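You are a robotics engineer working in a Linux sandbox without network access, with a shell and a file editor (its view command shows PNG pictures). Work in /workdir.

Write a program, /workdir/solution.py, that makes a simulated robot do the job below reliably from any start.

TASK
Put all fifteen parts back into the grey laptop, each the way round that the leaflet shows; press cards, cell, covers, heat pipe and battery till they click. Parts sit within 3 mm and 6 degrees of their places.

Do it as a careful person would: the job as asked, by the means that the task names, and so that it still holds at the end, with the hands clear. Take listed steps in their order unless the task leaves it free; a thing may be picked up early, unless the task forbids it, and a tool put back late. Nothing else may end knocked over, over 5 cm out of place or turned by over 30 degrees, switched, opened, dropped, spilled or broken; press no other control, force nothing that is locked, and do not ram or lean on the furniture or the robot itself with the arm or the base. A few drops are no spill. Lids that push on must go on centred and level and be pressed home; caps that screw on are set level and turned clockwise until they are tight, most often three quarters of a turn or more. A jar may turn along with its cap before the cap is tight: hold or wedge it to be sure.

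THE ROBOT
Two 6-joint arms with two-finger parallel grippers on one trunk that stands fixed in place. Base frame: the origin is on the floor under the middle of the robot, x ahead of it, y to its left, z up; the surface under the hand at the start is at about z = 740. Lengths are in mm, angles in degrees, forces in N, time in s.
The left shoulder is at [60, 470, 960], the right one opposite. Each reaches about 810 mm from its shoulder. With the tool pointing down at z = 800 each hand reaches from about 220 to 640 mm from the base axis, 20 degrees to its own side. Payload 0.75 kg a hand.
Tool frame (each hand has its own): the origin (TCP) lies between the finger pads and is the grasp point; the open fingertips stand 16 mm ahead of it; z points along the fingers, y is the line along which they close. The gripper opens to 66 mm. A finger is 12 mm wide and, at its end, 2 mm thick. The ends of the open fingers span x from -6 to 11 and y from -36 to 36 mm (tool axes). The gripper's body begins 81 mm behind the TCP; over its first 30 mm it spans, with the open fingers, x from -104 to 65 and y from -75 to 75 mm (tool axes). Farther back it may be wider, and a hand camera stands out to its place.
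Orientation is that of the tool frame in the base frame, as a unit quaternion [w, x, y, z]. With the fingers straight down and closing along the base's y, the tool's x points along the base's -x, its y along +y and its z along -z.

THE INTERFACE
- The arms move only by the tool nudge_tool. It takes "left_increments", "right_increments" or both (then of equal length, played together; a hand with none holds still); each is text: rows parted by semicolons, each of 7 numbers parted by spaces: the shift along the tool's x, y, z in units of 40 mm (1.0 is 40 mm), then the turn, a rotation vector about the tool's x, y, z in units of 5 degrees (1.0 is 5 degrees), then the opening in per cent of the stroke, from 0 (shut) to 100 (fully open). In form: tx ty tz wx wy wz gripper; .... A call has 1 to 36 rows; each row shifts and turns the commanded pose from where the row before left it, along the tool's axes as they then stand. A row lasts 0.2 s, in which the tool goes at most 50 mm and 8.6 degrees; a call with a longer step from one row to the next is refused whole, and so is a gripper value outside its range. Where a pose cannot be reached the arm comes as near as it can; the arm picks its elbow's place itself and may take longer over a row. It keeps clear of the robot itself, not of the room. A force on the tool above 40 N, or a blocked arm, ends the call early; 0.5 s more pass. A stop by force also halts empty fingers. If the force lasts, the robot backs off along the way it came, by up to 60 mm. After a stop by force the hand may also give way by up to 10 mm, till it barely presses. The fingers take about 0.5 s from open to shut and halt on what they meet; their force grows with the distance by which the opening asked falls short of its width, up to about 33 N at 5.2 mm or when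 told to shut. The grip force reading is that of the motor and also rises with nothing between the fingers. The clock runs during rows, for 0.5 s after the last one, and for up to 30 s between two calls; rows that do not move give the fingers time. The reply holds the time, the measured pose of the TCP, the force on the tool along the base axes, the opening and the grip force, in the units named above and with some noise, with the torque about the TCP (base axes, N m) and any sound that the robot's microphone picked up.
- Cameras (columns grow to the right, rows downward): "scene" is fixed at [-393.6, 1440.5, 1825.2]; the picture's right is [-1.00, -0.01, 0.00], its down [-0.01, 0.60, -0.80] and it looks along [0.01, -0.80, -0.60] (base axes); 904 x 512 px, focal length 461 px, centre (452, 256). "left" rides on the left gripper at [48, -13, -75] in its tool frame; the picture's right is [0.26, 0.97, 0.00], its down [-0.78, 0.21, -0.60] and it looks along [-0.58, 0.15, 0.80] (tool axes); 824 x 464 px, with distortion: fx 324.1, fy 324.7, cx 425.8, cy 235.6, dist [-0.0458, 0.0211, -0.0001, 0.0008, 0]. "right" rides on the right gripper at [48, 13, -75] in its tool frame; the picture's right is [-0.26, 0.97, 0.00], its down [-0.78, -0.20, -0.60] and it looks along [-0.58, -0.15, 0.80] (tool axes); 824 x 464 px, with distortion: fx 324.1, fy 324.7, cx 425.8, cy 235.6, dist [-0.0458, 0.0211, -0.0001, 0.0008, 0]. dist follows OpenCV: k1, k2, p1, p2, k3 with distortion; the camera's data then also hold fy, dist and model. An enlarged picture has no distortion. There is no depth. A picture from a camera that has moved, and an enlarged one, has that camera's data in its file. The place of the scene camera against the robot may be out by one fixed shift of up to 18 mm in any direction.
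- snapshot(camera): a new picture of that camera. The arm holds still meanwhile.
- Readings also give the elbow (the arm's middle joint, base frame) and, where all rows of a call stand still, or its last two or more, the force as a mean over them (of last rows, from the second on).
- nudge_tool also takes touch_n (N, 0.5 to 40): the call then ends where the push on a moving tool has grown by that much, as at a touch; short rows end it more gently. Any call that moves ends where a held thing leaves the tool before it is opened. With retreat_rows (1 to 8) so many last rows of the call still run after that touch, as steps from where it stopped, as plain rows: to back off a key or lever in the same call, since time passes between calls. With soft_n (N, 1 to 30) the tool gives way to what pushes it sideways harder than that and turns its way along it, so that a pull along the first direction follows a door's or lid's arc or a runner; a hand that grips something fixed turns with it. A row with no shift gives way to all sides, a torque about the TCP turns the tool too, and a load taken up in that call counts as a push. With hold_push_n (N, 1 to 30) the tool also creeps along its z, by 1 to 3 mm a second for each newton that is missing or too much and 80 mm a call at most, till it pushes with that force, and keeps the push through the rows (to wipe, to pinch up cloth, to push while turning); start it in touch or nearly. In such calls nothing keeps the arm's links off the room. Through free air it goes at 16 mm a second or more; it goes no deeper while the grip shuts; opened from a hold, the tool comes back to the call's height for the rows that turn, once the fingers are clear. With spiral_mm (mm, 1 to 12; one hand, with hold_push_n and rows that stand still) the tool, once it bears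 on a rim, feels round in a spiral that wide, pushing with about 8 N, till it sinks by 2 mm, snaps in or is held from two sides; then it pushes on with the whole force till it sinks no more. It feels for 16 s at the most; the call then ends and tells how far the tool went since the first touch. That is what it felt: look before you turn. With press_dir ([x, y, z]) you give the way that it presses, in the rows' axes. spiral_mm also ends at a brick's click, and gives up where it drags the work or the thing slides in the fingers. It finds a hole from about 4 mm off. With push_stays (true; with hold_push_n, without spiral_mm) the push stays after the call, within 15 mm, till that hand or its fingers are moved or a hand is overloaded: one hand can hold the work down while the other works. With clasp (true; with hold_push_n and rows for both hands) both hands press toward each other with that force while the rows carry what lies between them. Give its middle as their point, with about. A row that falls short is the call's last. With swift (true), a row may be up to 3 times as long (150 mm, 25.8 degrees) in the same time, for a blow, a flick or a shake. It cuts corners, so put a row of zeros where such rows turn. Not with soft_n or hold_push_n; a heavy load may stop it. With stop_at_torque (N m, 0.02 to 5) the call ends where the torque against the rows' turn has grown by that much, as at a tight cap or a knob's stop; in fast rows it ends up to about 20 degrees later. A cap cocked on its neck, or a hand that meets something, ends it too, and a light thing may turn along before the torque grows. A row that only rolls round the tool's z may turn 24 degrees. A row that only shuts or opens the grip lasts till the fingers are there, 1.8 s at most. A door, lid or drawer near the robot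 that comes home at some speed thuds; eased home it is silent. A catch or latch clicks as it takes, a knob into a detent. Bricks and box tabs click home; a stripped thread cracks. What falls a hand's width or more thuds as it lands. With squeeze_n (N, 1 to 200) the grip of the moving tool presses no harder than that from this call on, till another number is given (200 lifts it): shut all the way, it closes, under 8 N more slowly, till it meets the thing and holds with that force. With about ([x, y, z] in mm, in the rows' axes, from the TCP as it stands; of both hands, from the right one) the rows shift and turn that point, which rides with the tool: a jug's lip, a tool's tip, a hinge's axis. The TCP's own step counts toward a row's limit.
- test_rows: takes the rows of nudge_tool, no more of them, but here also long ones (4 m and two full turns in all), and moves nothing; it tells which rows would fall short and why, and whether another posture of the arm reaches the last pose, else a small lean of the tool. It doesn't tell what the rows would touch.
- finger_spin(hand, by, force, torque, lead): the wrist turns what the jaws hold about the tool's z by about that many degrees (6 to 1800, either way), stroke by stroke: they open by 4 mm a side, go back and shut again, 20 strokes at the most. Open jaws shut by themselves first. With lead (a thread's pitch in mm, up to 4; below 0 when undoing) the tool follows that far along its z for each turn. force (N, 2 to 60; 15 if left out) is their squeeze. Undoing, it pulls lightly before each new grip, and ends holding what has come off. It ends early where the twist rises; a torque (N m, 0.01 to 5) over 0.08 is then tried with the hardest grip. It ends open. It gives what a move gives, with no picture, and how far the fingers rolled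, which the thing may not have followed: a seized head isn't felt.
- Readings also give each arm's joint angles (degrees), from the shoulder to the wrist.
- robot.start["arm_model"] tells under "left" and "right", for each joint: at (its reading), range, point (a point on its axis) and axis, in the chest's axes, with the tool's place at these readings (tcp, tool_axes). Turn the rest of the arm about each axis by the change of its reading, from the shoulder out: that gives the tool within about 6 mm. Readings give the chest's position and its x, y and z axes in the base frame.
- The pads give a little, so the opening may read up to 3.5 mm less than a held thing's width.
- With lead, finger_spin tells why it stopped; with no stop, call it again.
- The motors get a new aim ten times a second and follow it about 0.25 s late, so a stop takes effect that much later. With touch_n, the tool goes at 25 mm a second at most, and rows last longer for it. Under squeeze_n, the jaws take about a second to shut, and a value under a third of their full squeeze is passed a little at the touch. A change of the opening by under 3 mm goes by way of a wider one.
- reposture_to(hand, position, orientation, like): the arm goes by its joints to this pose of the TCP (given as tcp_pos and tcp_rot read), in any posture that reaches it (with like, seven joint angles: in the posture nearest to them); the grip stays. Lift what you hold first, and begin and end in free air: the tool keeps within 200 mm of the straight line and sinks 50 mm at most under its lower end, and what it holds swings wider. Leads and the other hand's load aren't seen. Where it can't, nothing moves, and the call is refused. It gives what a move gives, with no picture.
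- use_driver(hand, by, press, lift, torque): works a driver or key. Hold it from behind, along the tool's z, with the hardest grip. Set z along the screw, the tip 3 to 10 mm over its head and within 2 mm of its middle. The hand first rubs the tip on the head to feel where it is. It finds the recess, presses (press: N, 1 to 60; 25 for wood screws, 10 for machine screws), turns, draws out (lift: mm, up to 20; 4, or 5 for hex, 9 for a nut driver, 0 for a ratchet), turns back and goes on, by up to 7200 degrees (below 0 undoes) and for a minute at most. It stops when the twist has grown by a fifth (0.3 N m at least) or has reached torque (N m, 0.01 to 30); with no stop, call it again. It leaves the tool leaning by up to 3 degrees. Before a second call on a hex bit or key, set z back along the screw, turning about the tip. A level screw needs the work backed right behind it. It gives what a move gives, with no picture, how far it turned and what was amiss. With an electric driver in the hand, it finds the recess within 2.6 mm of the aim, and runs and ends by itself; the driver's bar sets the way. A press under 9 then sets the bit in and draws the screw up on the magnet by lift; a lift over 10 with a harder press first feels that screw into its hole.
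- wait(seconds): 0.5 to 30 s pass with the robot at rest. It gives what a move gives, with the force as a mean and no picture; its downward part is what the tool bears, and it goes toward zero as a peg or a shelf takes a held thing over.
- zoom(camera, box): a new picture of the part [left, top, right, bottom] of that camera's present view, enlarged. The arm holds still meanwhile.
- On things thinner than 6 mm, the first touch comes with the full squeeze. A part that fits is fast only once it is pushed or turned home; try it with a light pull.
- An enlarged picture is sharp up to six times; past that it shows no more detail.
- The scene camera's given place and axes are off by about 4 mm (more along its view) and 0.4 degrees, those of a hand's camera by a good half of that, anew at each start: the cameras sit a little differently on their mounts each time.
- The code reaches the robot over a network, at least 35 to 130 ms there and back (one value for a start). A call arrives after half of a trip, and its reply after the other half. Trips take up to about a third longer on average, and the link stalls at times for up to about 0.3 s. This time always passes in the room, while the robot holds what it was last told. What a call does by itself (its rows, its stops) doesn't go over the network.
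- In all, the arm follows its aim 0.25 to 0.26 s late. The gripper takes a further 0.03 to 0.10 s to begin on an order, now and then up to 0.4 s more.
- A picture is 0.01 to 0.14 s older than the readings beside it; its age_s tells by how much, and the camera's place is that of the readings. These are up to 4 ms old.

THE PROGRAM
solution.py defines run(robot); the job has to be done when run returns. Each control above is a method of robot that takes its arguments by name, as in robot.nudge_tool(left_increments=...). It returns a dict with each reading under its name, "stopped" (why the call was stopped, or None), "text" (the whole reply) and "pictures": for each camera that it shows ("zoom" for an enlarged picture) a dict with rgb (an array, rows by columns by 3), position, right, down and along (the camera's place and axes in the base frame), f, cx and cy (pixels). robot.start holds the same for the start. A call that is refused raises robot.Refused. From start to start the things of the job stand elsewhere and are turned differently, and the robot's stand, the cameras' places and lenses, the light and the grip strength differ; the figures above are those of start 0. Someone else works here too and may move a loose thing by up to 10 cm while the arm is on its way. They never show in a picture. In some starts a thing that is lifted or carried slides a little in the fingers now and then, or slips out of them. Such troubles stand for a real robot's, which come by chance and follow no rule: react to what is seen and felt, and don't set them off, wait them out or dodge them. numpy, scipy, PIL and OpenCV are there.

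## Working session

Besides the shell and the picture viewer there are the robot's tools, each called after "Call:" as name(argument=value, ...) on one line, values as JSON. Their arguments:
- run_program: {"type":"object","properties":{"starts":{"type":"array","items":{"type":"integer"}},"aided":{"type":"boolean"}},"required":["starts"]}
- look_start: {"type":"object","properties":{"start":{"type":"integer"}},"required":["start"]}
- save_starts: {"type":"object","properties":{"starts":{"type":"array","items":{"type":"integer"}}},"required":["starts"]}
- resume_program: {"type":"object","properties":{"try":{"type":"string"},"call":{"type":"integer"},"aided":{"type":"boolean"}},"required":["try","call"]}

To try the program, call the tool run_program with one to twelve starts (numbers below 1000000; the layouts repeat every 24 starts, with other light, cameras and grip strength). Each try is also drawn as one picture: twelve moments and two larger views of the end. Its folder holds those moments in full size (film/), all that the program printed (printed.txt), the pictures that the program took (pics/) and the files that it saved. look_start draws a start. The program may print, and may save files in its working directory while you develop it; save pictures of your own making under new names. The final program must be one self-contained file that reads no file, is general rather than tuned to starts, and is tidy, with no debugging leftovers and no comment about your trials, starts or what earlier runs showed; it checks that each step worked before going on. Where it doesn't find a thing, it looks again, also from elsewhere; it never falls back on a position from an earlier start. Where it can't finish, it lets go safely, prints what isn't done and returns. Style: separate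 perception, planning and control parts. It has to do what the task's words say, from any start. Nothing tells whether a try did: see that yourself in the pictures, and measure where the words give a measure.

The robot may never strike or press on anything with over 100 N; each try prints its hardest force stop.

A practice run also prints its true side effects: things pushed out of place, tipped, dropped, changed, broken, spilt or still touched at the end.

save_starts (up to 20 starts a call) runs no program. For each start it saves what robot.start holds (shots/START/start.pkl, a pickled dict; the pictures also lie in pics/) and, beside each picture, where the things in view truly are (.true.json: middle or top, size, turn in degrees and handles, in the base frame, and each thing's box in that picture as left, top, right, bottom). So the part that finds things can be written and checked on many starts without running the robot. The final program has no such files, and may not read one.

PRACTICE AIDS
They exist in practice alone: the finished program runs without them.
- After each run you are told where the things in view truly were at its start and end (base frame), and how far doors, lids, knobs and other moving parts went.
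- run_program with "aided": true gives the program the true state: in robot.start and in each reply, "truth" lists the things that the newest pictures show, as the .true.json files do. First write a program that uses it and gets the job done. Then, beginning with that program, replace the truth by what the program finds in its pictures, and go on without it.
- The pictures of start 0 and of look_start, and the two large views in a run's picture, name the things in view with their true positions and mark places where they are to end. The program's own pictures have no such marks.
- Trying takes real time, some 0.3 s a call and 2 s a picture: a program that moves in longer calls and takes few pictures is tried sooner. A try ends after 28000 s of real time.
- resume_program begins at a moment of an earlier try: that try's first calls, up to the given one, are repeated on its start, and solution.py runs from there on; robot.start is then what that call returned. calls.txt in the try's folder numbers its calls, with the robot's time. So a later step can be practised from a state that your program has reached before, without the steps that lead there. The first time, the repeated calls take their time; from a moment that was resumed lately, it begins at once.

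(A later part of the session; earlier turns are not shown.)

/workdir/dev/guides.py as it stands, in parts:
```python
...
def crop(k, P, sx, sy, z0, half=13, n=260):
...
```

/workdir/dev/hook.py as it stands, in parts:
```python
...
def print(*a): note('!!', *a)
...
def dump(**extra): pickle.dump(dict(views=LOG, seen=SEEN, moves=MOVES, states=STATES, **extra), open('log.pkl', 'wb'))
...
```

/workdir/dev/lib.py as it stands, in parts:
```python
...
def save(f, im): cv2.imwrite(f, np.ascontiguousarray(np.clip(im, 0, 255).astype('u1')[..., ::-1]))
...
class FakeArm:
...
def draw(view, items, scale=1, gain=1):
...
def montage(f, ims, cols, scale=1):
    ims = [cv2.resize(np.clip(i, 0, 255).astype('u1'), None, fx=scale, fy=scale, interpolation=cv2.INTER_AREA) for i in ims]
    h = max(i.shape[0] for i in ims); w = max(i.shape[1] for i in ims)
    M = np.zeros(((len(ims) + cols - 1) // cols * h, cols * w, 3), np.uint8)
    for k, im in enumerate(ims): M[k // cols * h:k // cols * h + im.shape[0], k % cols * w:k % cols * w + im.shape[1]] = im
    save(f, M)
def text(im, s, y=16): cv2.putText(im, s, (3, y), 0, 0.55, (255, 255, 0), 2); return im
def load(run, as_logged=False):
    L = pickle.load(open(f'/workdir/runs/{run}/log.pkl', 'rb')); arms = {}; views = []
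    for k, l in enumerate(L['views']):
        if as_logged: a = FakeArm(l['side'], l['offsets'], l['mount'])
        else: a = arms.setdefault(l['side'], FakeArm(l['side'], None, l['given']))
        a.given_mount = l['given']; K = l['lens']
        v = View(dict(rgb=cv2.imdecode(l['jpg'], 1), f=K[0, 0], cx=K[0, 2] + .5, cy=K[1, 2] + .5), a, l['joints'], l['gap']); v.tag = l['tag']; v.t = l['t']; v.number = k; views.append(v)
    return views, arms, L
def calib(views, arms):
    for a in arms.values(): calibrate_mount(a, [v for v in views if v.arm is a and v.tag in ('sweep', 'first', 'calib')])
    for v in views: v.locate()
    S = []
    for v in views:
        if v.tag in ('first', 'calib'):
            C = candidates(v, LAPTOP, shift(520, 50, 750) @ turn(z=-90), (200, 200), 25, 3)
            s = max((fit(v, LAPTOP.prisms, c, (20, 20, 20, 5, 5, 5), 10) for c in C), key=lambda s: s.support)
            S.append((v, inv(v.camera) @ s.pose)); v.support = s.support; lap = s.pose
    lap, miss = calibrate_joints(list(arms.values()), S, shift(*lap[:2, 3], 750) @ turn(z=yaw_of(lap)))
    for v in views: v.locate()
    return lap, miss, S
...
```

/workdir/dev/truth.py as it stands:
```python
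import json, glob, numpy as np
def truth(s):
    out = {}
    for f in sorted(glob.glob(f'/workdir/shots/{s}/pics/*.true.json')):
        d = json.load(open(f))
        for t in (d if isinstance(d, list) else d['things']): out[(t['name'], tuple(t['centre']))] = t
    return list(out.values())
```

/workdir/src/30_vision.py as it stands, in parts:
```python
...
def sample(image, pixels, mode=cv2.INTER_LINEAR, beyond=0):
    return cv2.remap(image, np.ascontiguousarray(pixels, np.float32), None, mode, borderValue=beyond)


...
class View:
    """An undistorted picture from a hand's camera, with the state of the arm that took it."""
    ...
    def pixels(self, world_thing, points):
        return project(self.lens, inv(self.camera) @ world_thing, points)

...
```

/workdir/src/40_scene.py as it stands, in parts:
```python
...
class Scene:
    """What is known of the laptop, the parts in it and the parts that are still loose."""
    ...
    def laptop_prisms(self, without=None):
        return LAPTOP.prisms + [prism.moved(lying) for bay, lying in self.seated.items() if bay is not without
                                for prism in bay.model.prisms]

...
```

```bash
cd /workdir; awk '/== bay 9/,/== bay 10/' runs/013_start11/printed.txt | cut -c1-170 | head -30;  awk '/== bay 9/,/== bay 10/' runs/013_start0/printed.txt | cut -c1-170 | head -50; cat > dev/show.py <<'E'
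exec(open('/workdir/dev/lib.py').read())
"show.py run views... [-z]"
M = {b.model.name: b.model for b in BAYS}
args = sys.argv[1:]; ims = []; crop = None; plain = '-p' in args
for a in args:
    if a.startswith('-c'): crop = [int(x) for x in a[2:].split(',')]
    elif a.startswith('-'): pass
    elif 'start' in a: views, arms, L = load(a, True)
    else:
        k = int(a); v = views[k]; items = []; cov = []
        for s in L['seen']:
            if s[0] == k and s[1] != 'laptop': items = [(M[s[1]].prisms, s[2])]; cov = [(M[s[1]], s[2])]
        for s in L['seen']:
            if s[0] == k and s[1] == 'laptop':
                sc = Scene(s[2]); sc.seated = {BAYS[i]: T for i, T in L['views'][k]['seated'].items()}; items.append((sc.laptop_prisms(), s[2], cov))
        if crop: z = 3; im = draw(v, [] if plain else items, z, 1.3)[crop[1]*z:crop[3]*z, crop[0]*z:crop[2]*z].copy()
        else: im = draw(v, [] if plain else items)
        ims.append(text(im, str(k)))
montage('/tmp/a.png', ims, max(1, 1700 // ims[0].shape[1]))
E
python dev/show.py 013_start11 103 104 105 106 013_start0 106 107 108 109 110 111 112 113 -c340,60,520,220
```

```text
 427.1 #292 == bay 9 clock cell state 9
 427.1 #292 PICK clock cell [538. 334. 747.] left cost 0.0 pitch 14 spin 0 width 20 at [2. 0. 0.]
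 431.2 #294     sight 103 0.96 63 [ 0.06 -1.97  5.04] [-0.05 -0.12 -0.  ] at [538.1 332.3 751.9] tilt 0.1
 432.6 #296     sight 104 0.84 63 [-0.02 -0.16  1.01] [-0.09 -0.09  0.95] at [538.  332.1 752.9] tilt 0.3
 436.2 #299     creep 3 [ 2.2 -1.   4.  -0.2  0.   0.6] -> [-0.   0.4  1.5 -0.2 -1.2  0.2] 0.8
 437.4 #301     sight 105 0.84 63 [-0.04  0.03 -0.03] [-0.05 -0.06  0.  ] at [538.  332.1 752.9] tilt 0.3
 440.7 #304     creep 3 [-3.1  1.9 -6.3  0.5  1.1  0.3] -> [-1.4  0.1 -2.   0.2  1.  -0.5] 4.3
 443.8 #307     sight 106 0.84 35 [-0.53  0.13  0.3 ] [-0.02 -0.    0.12] at [538.4 333.6 771.1] tilt 0.5
 443.8 #307 !! clock cell: the clock cell is not where it should be
 450.1 #311   discover [107] 1 [('clock cell', 537, 334, -161)]
 450.1 #311 PICK clock cell [537. 334. 749.] left cost 0.0 pitch 14 spin 0 width 20 at [-2.  0.  0.]
 459.8 #314     sight 108 1.00 63 [ 1.02 -0.69  3.99] [-0. -0. -0.] at [538.4 333.5 752.5] tilt 0.0
 461.2 #316     sight 109 0.96 63 [-0.09  0.1   0.25] [ 0.03 -0.08 -0.8 ] at [538.3 333.6 752.8] tilt 0.1
 461.2 #316     creep 0 [-0.2  0.3 -0.5  0.3  0.4 -1.1] -> [-0.2  0.3 -0.5  0.3  0.4 -1.1] 0.5
 462.6 #318     sight 110 0.98 63 [ 0.16 -0.13  0.05] [ 0.01 -0.12 -0.69] at [538.5 333.4 752.8] tilt 0.2
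 465.0 #320     creep 2 [ 1.2  0.4 -1.4 -0.1  0.  -0.3] -> [ 0.  -0.8  0.5  0.3  0.2  0.3] 1.2
 468.0 #323     sight 111 0.80 34 [ 0.38 -0.29  0.33] [-0.   -0.03 -0.09] at [538.9 333.3 780. ] tilt 0.5
 468.0 #323 !! clock cell: the clock cell is not where it should be
 480.4 #328   discover [112] 1 [('clock cell', 535, 335, -160)]
 480.4 #328 PICK clock cell [535. 335. 750.] left cost 0.1 pitch 21 spin 30 width 20 at [3. 0. 1.]
 484.0 #330     sight 113 0.93 63 [ 0.91 -0.38  1.97] [-0.04 -0.05 -0.  ] at [535.8 334.8 751.8] tilt 0.1
 485.4 #332     sight 114 0.98 63 [0.02 0.06 0.16] [-0.06 -0.03 -0.4 ] at [535.8 334.8 751.9] tilt 0.1
 485.4 #332     creep 0 [ 0.9  0.  -2.   0.   0.2 -0.5] -> [ 0.9  0.  -2.   0.   0.2 -0.5] 1.0
 486.9 #334     sight 115 0.98 63 [ 0.06 -0.08  0.42] [-0.05  0.02  0.12] at [535.9 334.7 752.3] tilt 0.2
 489.2 #336     creep 2 [ 2.1 -0.4  1.1  0.2 -0.2  0.3] -> [-0.2 -1.3 -0.3 -0.6  0.1  0.1] 1.5
 492.4 #339     sight 116 1.00 32 [0.39 1.08 0.95] [ 0.03 -0.02 -0.11] at [535.3 334.7 777.7] tilt 0.1
 492.4 #339 !! clock cell: the clock cell is not where it should be
 498.9 #343   discover [117] 1 [('clock cell', 535, 335, -161)]
 498.9 #343 PICK clock cell [535. 335. 749.] left cost 0.1 pitch 21 spin 0 width 20 at [-3.  0.  1.]
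 509.1 #346     sight 118 0.93 63 [ 1.25 -0.3   1.99] [ 0.05 -0.04 -0.  ] at [535.8 334.6 751.4] tilt 0.1
 449.1 #324 == bay 9 clock cell state 9
 449.1 #324 PICK clock cell [526. 364. 747.] left cost 0.0 pitch 14 spin 0 width 20 at [2. 0. 0.]
 453.4 #326     sight 103 0.96 63 [-2.    1.14  4.3 ] [ 0.03 -0.13  0.  ] at [524.  365.6 751.2] tilt 0.1
 454.8 #328     sight 104 0.79 63 [-0.24 -0.25  0.9 ] [ 0.05 -0.09  0.39] at [523.7 365.4 752.1] tilt 0.2
 456.1 #329     creep 1 [ 1.5 -2.8  2.4 -0.3  0.1  0.2] -> [ 0.4 -0.2  1.9  0.3  0.2 -0.2] 0.6
 457.3 #331     sight 105 0.84 63 [-0.94 -1.01  3.42] [-0.11  0.08 -0.5 ] at [522.8 364.3 755.5] tilt 0.1
 459.6 #333     creep 2 [-0.8 -0.5  4.3  0.3 -0.  -0.4] -> [-0.1 -0.4 -0.7  0.2 -0.8 -0.1] 1.4
 462.8 #336     sight 106 0.64 47 [-4.16 -5.17 -2.18] [0.   0.02 0.03] at [520.5 360.  779.8] tilt 0.2
 462.8 #336   held gap 18.3 tip in part [[-8.8, -3.5, 1.7], [0.9, -3.4, 4.3]] turn [ 0.1 -0.8  0.1]
 467.1 #338     sight 107 0.64 63 [ -4.03 -11.65  -4.64] [-0.    0.   -0.11] at [424.8  36.3 775.4] tilt 0.6
 467.1 #338     laptop 107 0.70 1547 [ 0.39 -1.04  0.54] [-0.13 -0.2   0.  ] z 752.5
 469.5 #340     sight 108 0.62 63 [ 1.52 -5.71  5.46] [-0.01 -0.01 -0.24] at [425.9  40.3 788.2] tilt 0.4
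 469.5 #340     laptop 108 0.68 1413 [-0.09 -0.44 -0.01] [-0.17 -0.18  0.  ] z 752.5
 471.9 #342     sight 109 0.68 63 [-0.89  3.88 -0.06] [-0.   -0.01  0.06] at [426.4  47.8 782.2] tilt 0.5
 471.9 #342     laptop 109 0.65 1370 [-0.04 -0.08  0.3 ] [-0.19 -0.18  0.  ] z 752.8
 471.9 #342   land at [-14.1  -15.6    1.95] 0
 474.0 #344     sight 110 0.71 63 [-0.67  1.11 -2.34] [-0.02 -0.05  0.41] at [426.6  47.7 756.5] tilt 0.2
 474.0 #344     laptop 110 0.64 1279 [-0.24  0.23  0.08] [-0.15 -0.32 -0.  ] z 752.9
 476.3 #345     creep 1 [ 1.6 -2.6  4.4 -0.6 -0.3 -0.5] -> [ 0.5 -0.2  0.7 -0.3 -0.3  0.1] 0.3
 477.5 #347     sight 111 0.66 63 [ 2.06 -2.6   0.91] [-0.02 -0.02  0.04] at [426.2  43.3 752.9] tilt 1.0
 477.5 #347     laptop 111 0.65 1156 [-0.17  0.07 -0.04] [ 0.07 -0.41  0.  ] z 752.8
 480.9 #349     creep 1 [-0.5  5.3 -0.7 -0.2 -0.8 -0.2] -> [-0.5  0.3 -1.7 -1.4 -0.8 -0.3] 0.4
 482.2 #351     sight 112 0.73 63 [ 0.    0.35 -0.42] [ 0.02 -0.01  0.66] at [424.7  47.2 751.3] tilt 1.8
 482.2 #351     laptop 112 0.67 1127 [ 0.26 -0.34  0.32] [ 0.18 -0.3  -0.  ] z 753.2
 486.4 #354     creep 2 [ 1.3 -0.7  1.3 -1.3 -1.1 -0.7] -> [ 0.9 -0.5  1.4 -1.5 -0.3  0.1] 0.7
 487.7 #356     sight 113 0.73 63 [-0.3   0.97 -1.55] [ 0.02 -0.03  0.04] at [424.4  47.4 750.9] tilt 1.5
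 487.7 #356     laptop 113 0.65 1183 [-0.22  0.45 -0.09] [ 0.22 -0.42  0.  ] z 753.1
 489.9 #357     creep 0 [ 0.1 -0.2  1.1 -1.5  0.   0.5] -> [ 0.1 -0.2  1.1 -1.5  0.   0.5] 0.3
 491.1 #359     sight 114 0.64 62 [ 0.58  2.32 -1.52] [ 0.02 -0.02  0.68] at [426.4  47.7 751.1] tilt 1.0
 491.1 #359     laptop 114 0.64 1256 [ 0.27 -0.05 -0.25] [-0.13 -0.32  0.  ] z 752.8
 491.1 #359   landed [-1.74 -0.65 -3.51] [ 0.5   1.16 -0.09]
 493.2 #360     lean 5 [-34.13 -17.56   0.98] [-2.7, 2.9, 7.1]
 494.5 #361     lean 10 [-34.37 -17.6    0.78] [-3.2, 0.4, 11.9]
 495.5 #362     lean 0 [-34.27 -17.71   0.98] [-6.1, 6.0, 6.2]
 498.6 #365     sight 115 0.64 63 [-0.82 -0.08 -0.54] [ 0.02 -0.    0.  ] at [425.2  45.5 754.2] tilt 0.3
 498.6 #365     laptop 115 0.64 1447 [ 0.09 -0.26 -0.01] [-0.19 -0.19 -0.  ] z 752.8
 498.6 #365   LIES clock cell [-0.17 -0.93 -0.58] [ 0.08 -0.14  0.05]
 503.5 #368     creep 1 [-3.2  1.1 -2.1  0.4  0.3 -0.2] -> [-1.  -0.2 -0.2  0.2 -0.2 -0.3] 1.0
 506.0 #370     lean 6 [-14.24 -18.1    2.7 ] [8.4, -8.9, 7.7]
 507.2 #371     lean 12 [-15.04 -18.7    2.69] [16.5, -18.5, 14.6]
 508.4 #372     lean 18 [-16.28 -19.29   2.48] [16.9, -21.2, 18.0]
 509.7 #373     heard None stopped stopped in row 3 (left hand): the force on the tool passed its limit at 40 N (the readings are from after the stop); the commanded pose
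 509.7 #373 !! clock cell: stopped in row 3 (left hand): the force on the tool passed its limit at 40 N (the readings are from after the stop); the commanded pose is now 
 516.1 #378   discover [116] 1 [('clock cell', 420, 69, -161)]
 516.1 #378 PICK clock cell [420.  69. 757.] left cost 0.0 pitch 14 spin 210 width 20 at [-2.  0.  0.]
 519.3 #380     sight 117 1.00 63 [-1.13  1.29 -2.76] [ 0.04 -0.01 -0.  ] at [419.3  70.3 754.6] tilt 1.5
 520.8 #382     sight 118 1.00 63 [ 0.24  0.22 -1.12] [ 0.08 -0.01 -0.44] at [419.6  70.5 753.5] tilt 1.4
 522.0 #383     creep 1 [ 0.5  2.1 -2.1 -0.2  0.  -0.3] -> [-0.4  0.4  0.4 -0.3  0.3  0.3] 0.6
 523.3 #385     sight 119 1.00 63 [ 0.09  0.03 -0.03] [ 0.09  0.07 -0.08] at [419.6  70.5 753.5] tilt 1.3
 523.3 #385     creep 0 [-0.4 -0.9 -0.5 -0.3 -0.1 -0.1] -> [-0.4 -0.9 -0.5 -0.3 -0.1 -0.1] 1.4
```

View /tmp/a.png

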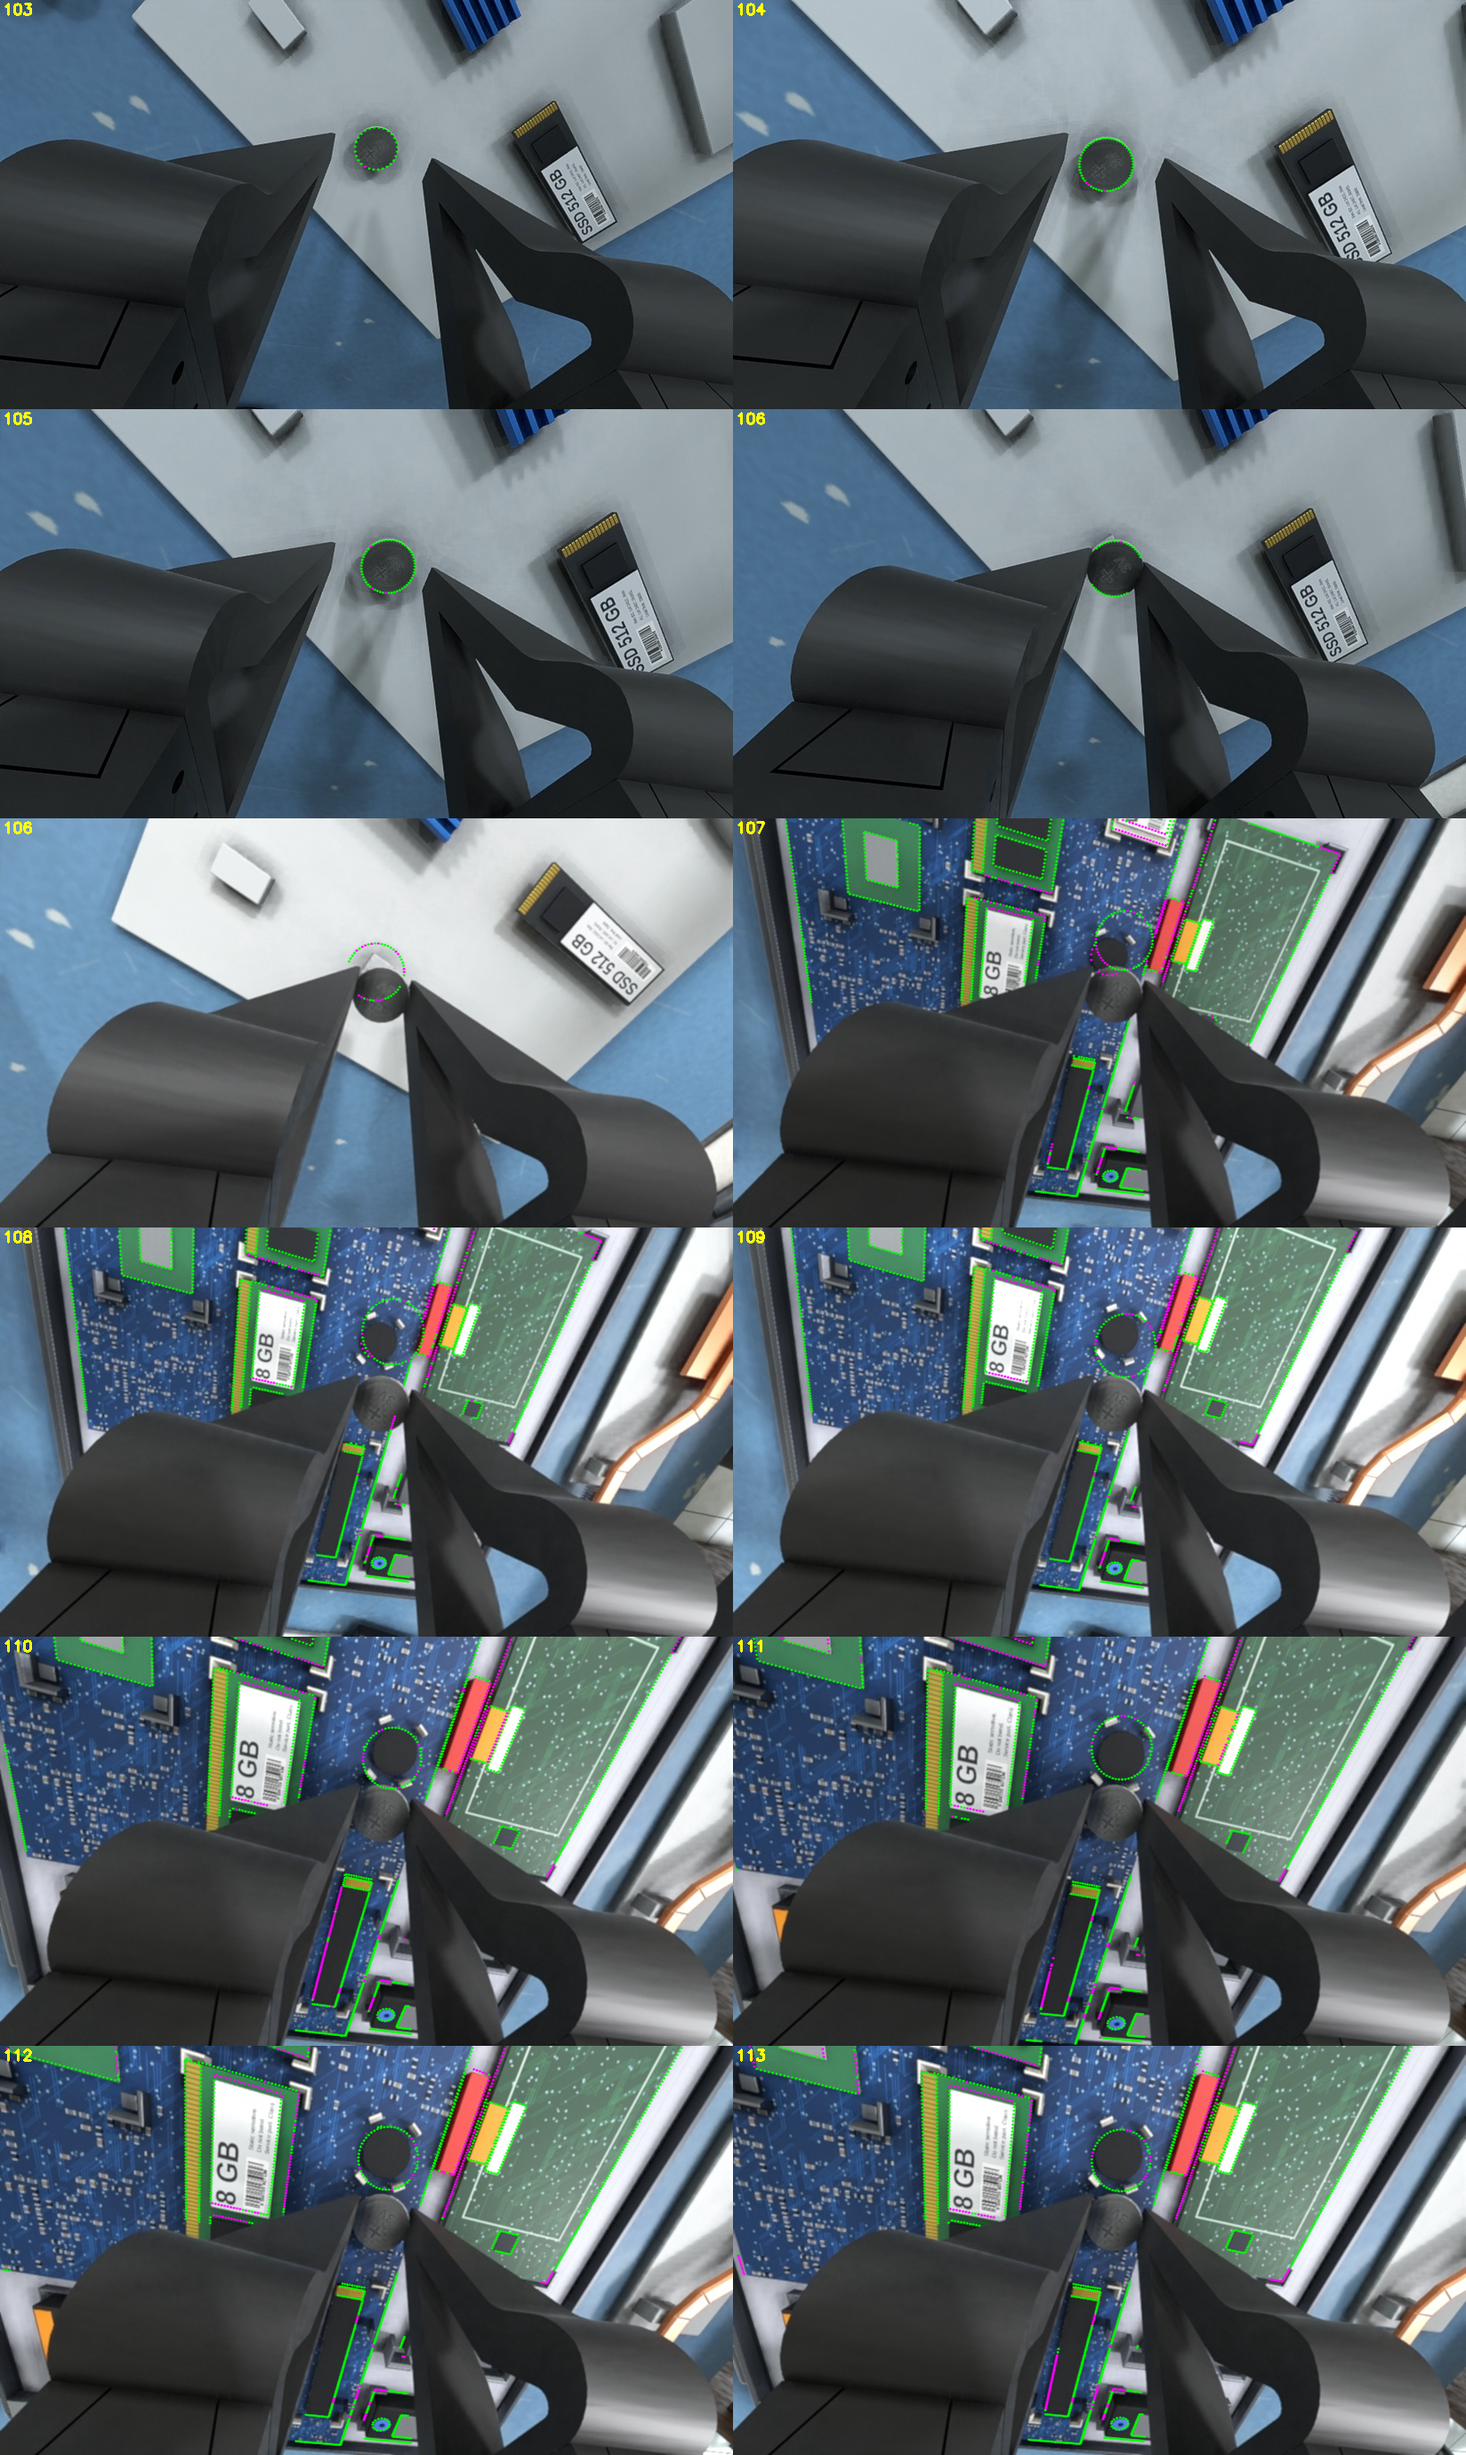

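```bash
cd /workdir; cat > dev/data.py <<'E'
exec(open('/workdir/dev/lib.py').read())
M = {b.model.name: b.model for b in BAYS}; M['laptop'] = LAPTOP
def samples(runs):
    "one entry per (view, thing): best logged sighting"
    out = []
    for run in runs:
        views, arms, L = load(run, True); best = {}
        for k, n, T, g, s in L['seen']:
            if (k, n) not in best or s > best[k, n]['support']: best[k, n] = dict(run=run, k=k, name=n, pose=T, guess=g, support=s, view=views[k], by=L['views'][k]['by'], log=L['views'][k])
        out += best.values()
    return out
def rectified(view, T, half, z, px):
    xs, ys = np.arange(-half[0], half[0], 1 / px) + 0.5 / px, -(np.arange(-half[1], half[1], 1 / px) + 0.5 / px)
    P = np.dstack([*np.meshgrid(xs, ys), np.full((len(ys), len(xs)), z)])
    return sample(view.image, view.pixels(T, P), cv2.INTER_CUBIC)
def gridded(im, half, px, prisms=(), step=10):
    im = np.clip(im, 0, 255).astype('u1').copy()
    for x in range(-int(half[0] // step) * step, int(half[0]) + 1, step):
        for y in range(-int(half[1] // step) * step, int(half[1]) + 1, step): cv2.circle(im, (int((x + half[0]) * px), int((half[1] - y) * px)), 1 + (x == 0 and y == 0), (255, 255, 0), -1)
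    for p in prisms: cv2.polylines(im, [(np.c_[(p.outline[:, 0] + half[0]) * px, (half[1] - p.outline[:, 1]) * px] * 16 - 8).astype(np.int32)], True, (255, 0, 255), 1, cv2.LINE_AA, 4)
    return im
E
cat > /tmp/v3.py <<'E'
exec(open('/workdir/dev/data.py').read())
S = samples([f'013_start{s}' for s in (0, 1, 11, 20)])
pickle.dump([{k: v for k, v in s.items() if k not in ('view',)} for s in S], open('/tmp/S.pkl', 'wb'))
ims = []
for name, z, px in (('touchpad', 2.4, 7), ('speaker', 9.7, 7), ('fan', 9, 7), ('memory module', 3.8, 7), ('port board', 2.4, 7), ('wireless card', 4, 7)):
    m = M[name]; half = np.array(m.size[:2]) / 2 + 5
    for run in ('013_start0', '013_start11'):
        s = [s for s in S if s['name'] == name and s['run'] == run and s['by'].startswith('grip')][0]
        im = gridded(rectified(s['view'], s['pose'], half, z, px) * 1.3, half, px, [p for p in m.prisms if abs(p.high - z) < 0.5])
        ims.append(im)
rows = [np.hstack(ims[0:2]), np.hstack([np.pad(i, ((0, 504 - i.shape[0]), (0, 0), (0, 0))) for i in ims[2:6]]), np.hstack(ims[6:8]), np.hstack([np.pad(i, ((0, 280 - i.shape[0]), (0, 0), (0, 0))) for i in ims[8:12]])]
W = max(r.shape[1] for r in rows); save('/tmp/a.png', np.vstack([np.pad(r, ((0, 0), (0, W - r.shape[1]), (0, 0))) for r in rows]))
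E
python /tmp/v3.py
```

```text
bash:  3628 Killed                     python /tmp/v3.py
```

View /tmp/a.png

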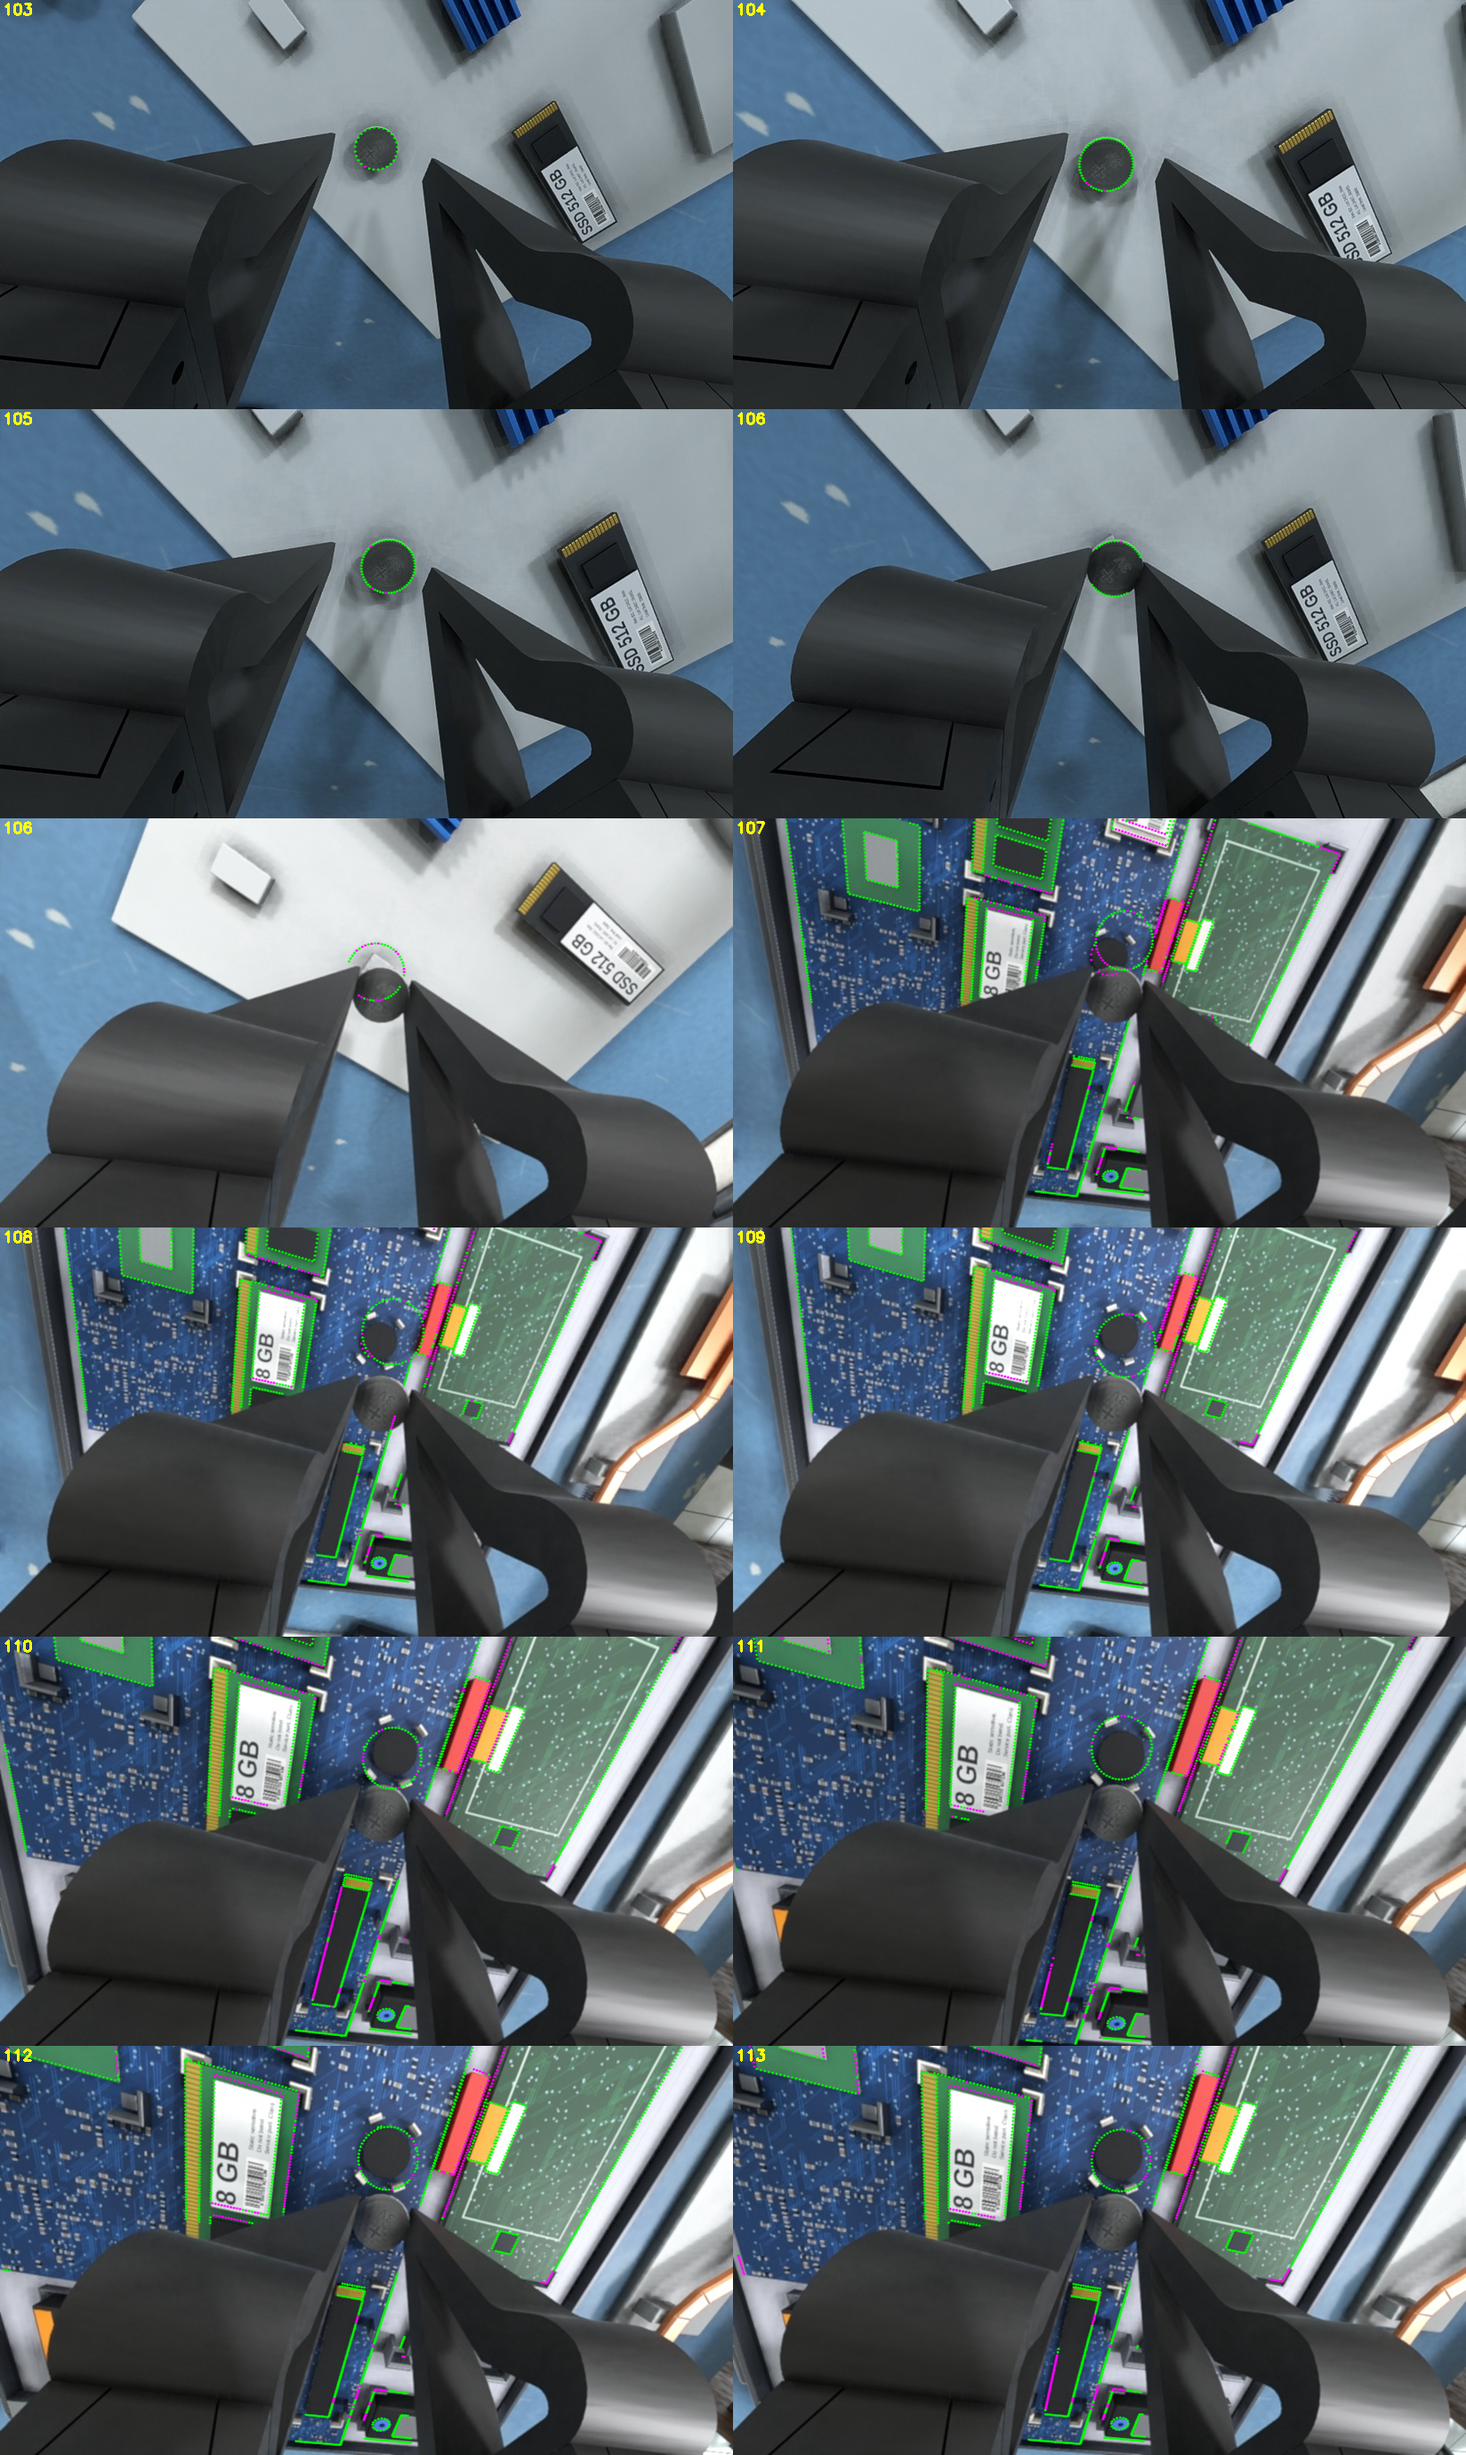

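```bash
cd /workdir; free -m | head -2; python - <<'E'
s = open('/workdir/dev/lib.py').read()
a = s.index('def load('); b = s.index('def calib(')
s = s[:a] + '''def make_view(l, k=0):
    a = FakeArm(l['side'], l['offsets'], l['mount']); a.given_mount = l['given']; K = l['lens']
    v = View(dict(rgb=cv2.imdecode(l['jpg'], 1), f=K[0, 0], cx=K[0, 2] + .5, cy=K[1, 2] + .5), a, l['joints'], l['gap']); v.tag = l['tag']; v.t = l['t']; v.number = k
    return v
class Lazy:
    def __init__(s, logs): s.logs = logs
    def __len__(s): return len(s.logs)
    def __getitem__(s, k): return make_view(s.logs[k], k)
def load(run, as_logged=True):
    L = pickle.load(open(f'/workdir/runs/{run}/log.pkl', 'rb'))
    return Lazy(L['views']), None, L
''' + s[b:]
open('/workdir/dev/lib.py', 'w').write(s)
s = open('/workdir/dev/data.py').read().replace("view=views[k], ", "")
open('/workdir/dev/data.py', 'w').write(s)
s = open('/tmp/v3.py').read().replace("s['view']", "make_view(s['log'])")
open('/tmp/v3.py', 'w').write(s)
E
python /tmp/v3.py && echo ok
```

```text
               total        used        free      shared  buff/cache   available
Mem:            3987         281        3792          13          74        3705
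ok
```

View /tmp/a.png

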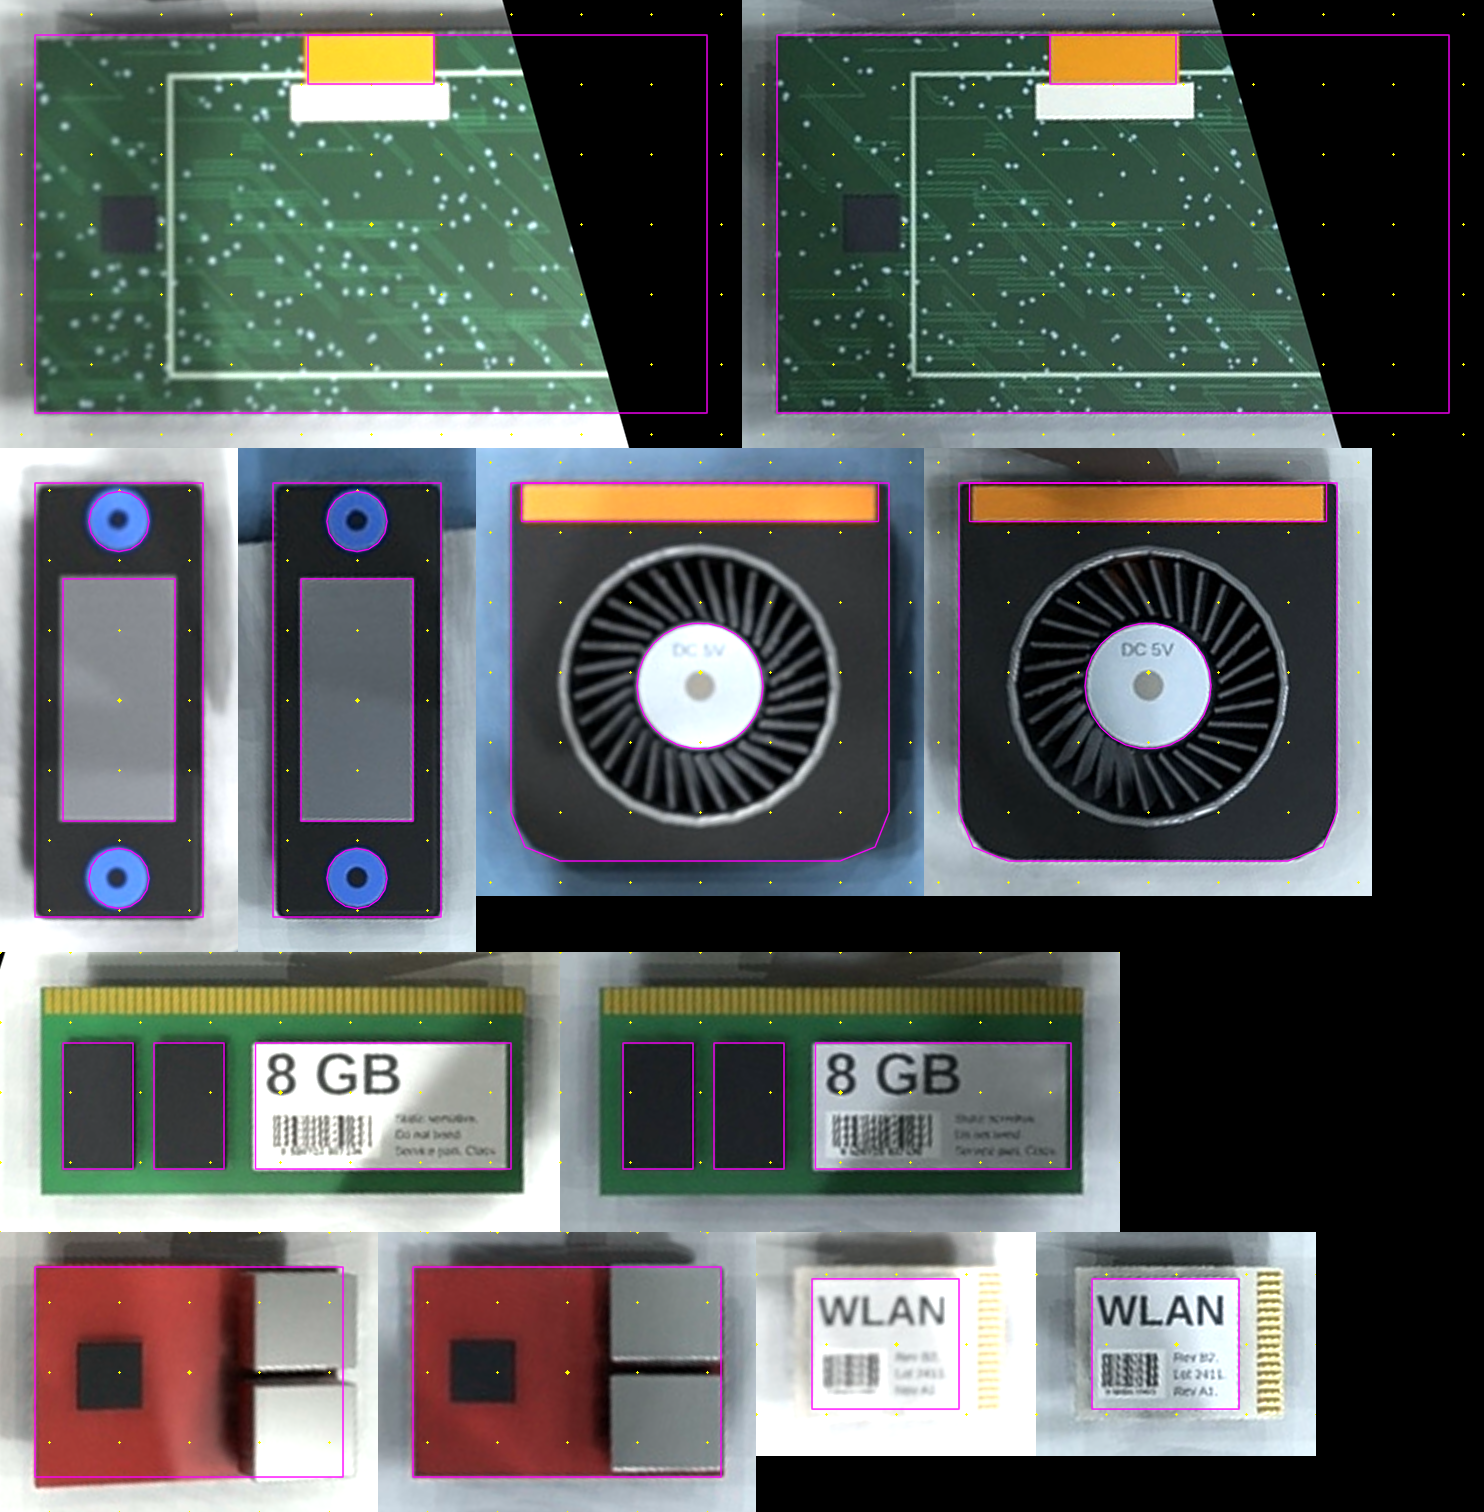

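```bash
cd /workdir; cat > /tmp/v3.py <<'E'
exec(open('/workdir/dev/data.py').read())
S = pickle.load(open('/tmp/S.pkl', 'rb'))
ims = []
def get(name, z, px, run, by='grip', n=0):
    m = M[name]; half = np.array(m.size[:2]) / 2 + 5
    if name == 'heat pipe': half = np.array([100, 40])
    s = [s for s in S if s['name'] == name and s['run'] == run and s['by'].startswith(by)][n]
    return gridded(rectified(make_view(s['log']), s['pose'], half, z, px) * 1.2, half, px, [p for p in m.prisms if abs(p.high - z) < 0.5 or name == 'heat pipe'])
def row(ims):
    h = max(i.shape[0] for i in ims); return np.hstack([np.pad(i, ((0, h - i.shape[0]), (0, 0), (0, 0))) for i in ims])
rows = [row([get('drive card', 3.8, 7, '013_start0'), get('drive card', 3.8, 7, '013_start11'), get('clock cell', 3.2, 7, '013_start11')]),
        row([get('heat spreader', 5, 7, '013_start0'), get('heat spreader', 5, 7, '013_start11'), get('clock cell', 3.2, 7, '013_start0'), get('clock cell', 3.2, 7, '013_start1')]),
        row([get('shield', 8, 4.4, '013_start0', 'approach'), get('shield', 8, 4.4, '013_start11')]),
        row([get('battery', 9, 3.6, '013_start0', 'approach'), get('battery', 9, 3.6, '013_start11', 'measure_both/inspect')]),
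        row([get('heat pipe', 9, 3.7, '013_start0', 'approach'), get('heat pipe', 3, 3.7, '013_start20')])]
W = max(r.shape[1] for r in rows); save('/tmp/a.png', np.vstack([np.pad(r, ((0, 0), (0, W - r.shape[1]), (0, 0))) for r in rows]))
print(set(s['by'] for s in S))
E
python /tmp/v3.py && echo ok
```

```text
{'measure_both/land', 'approach/fetch', 'grip/_', 'measure_both/inspect', 'measure_both/deliver'}
ok
```

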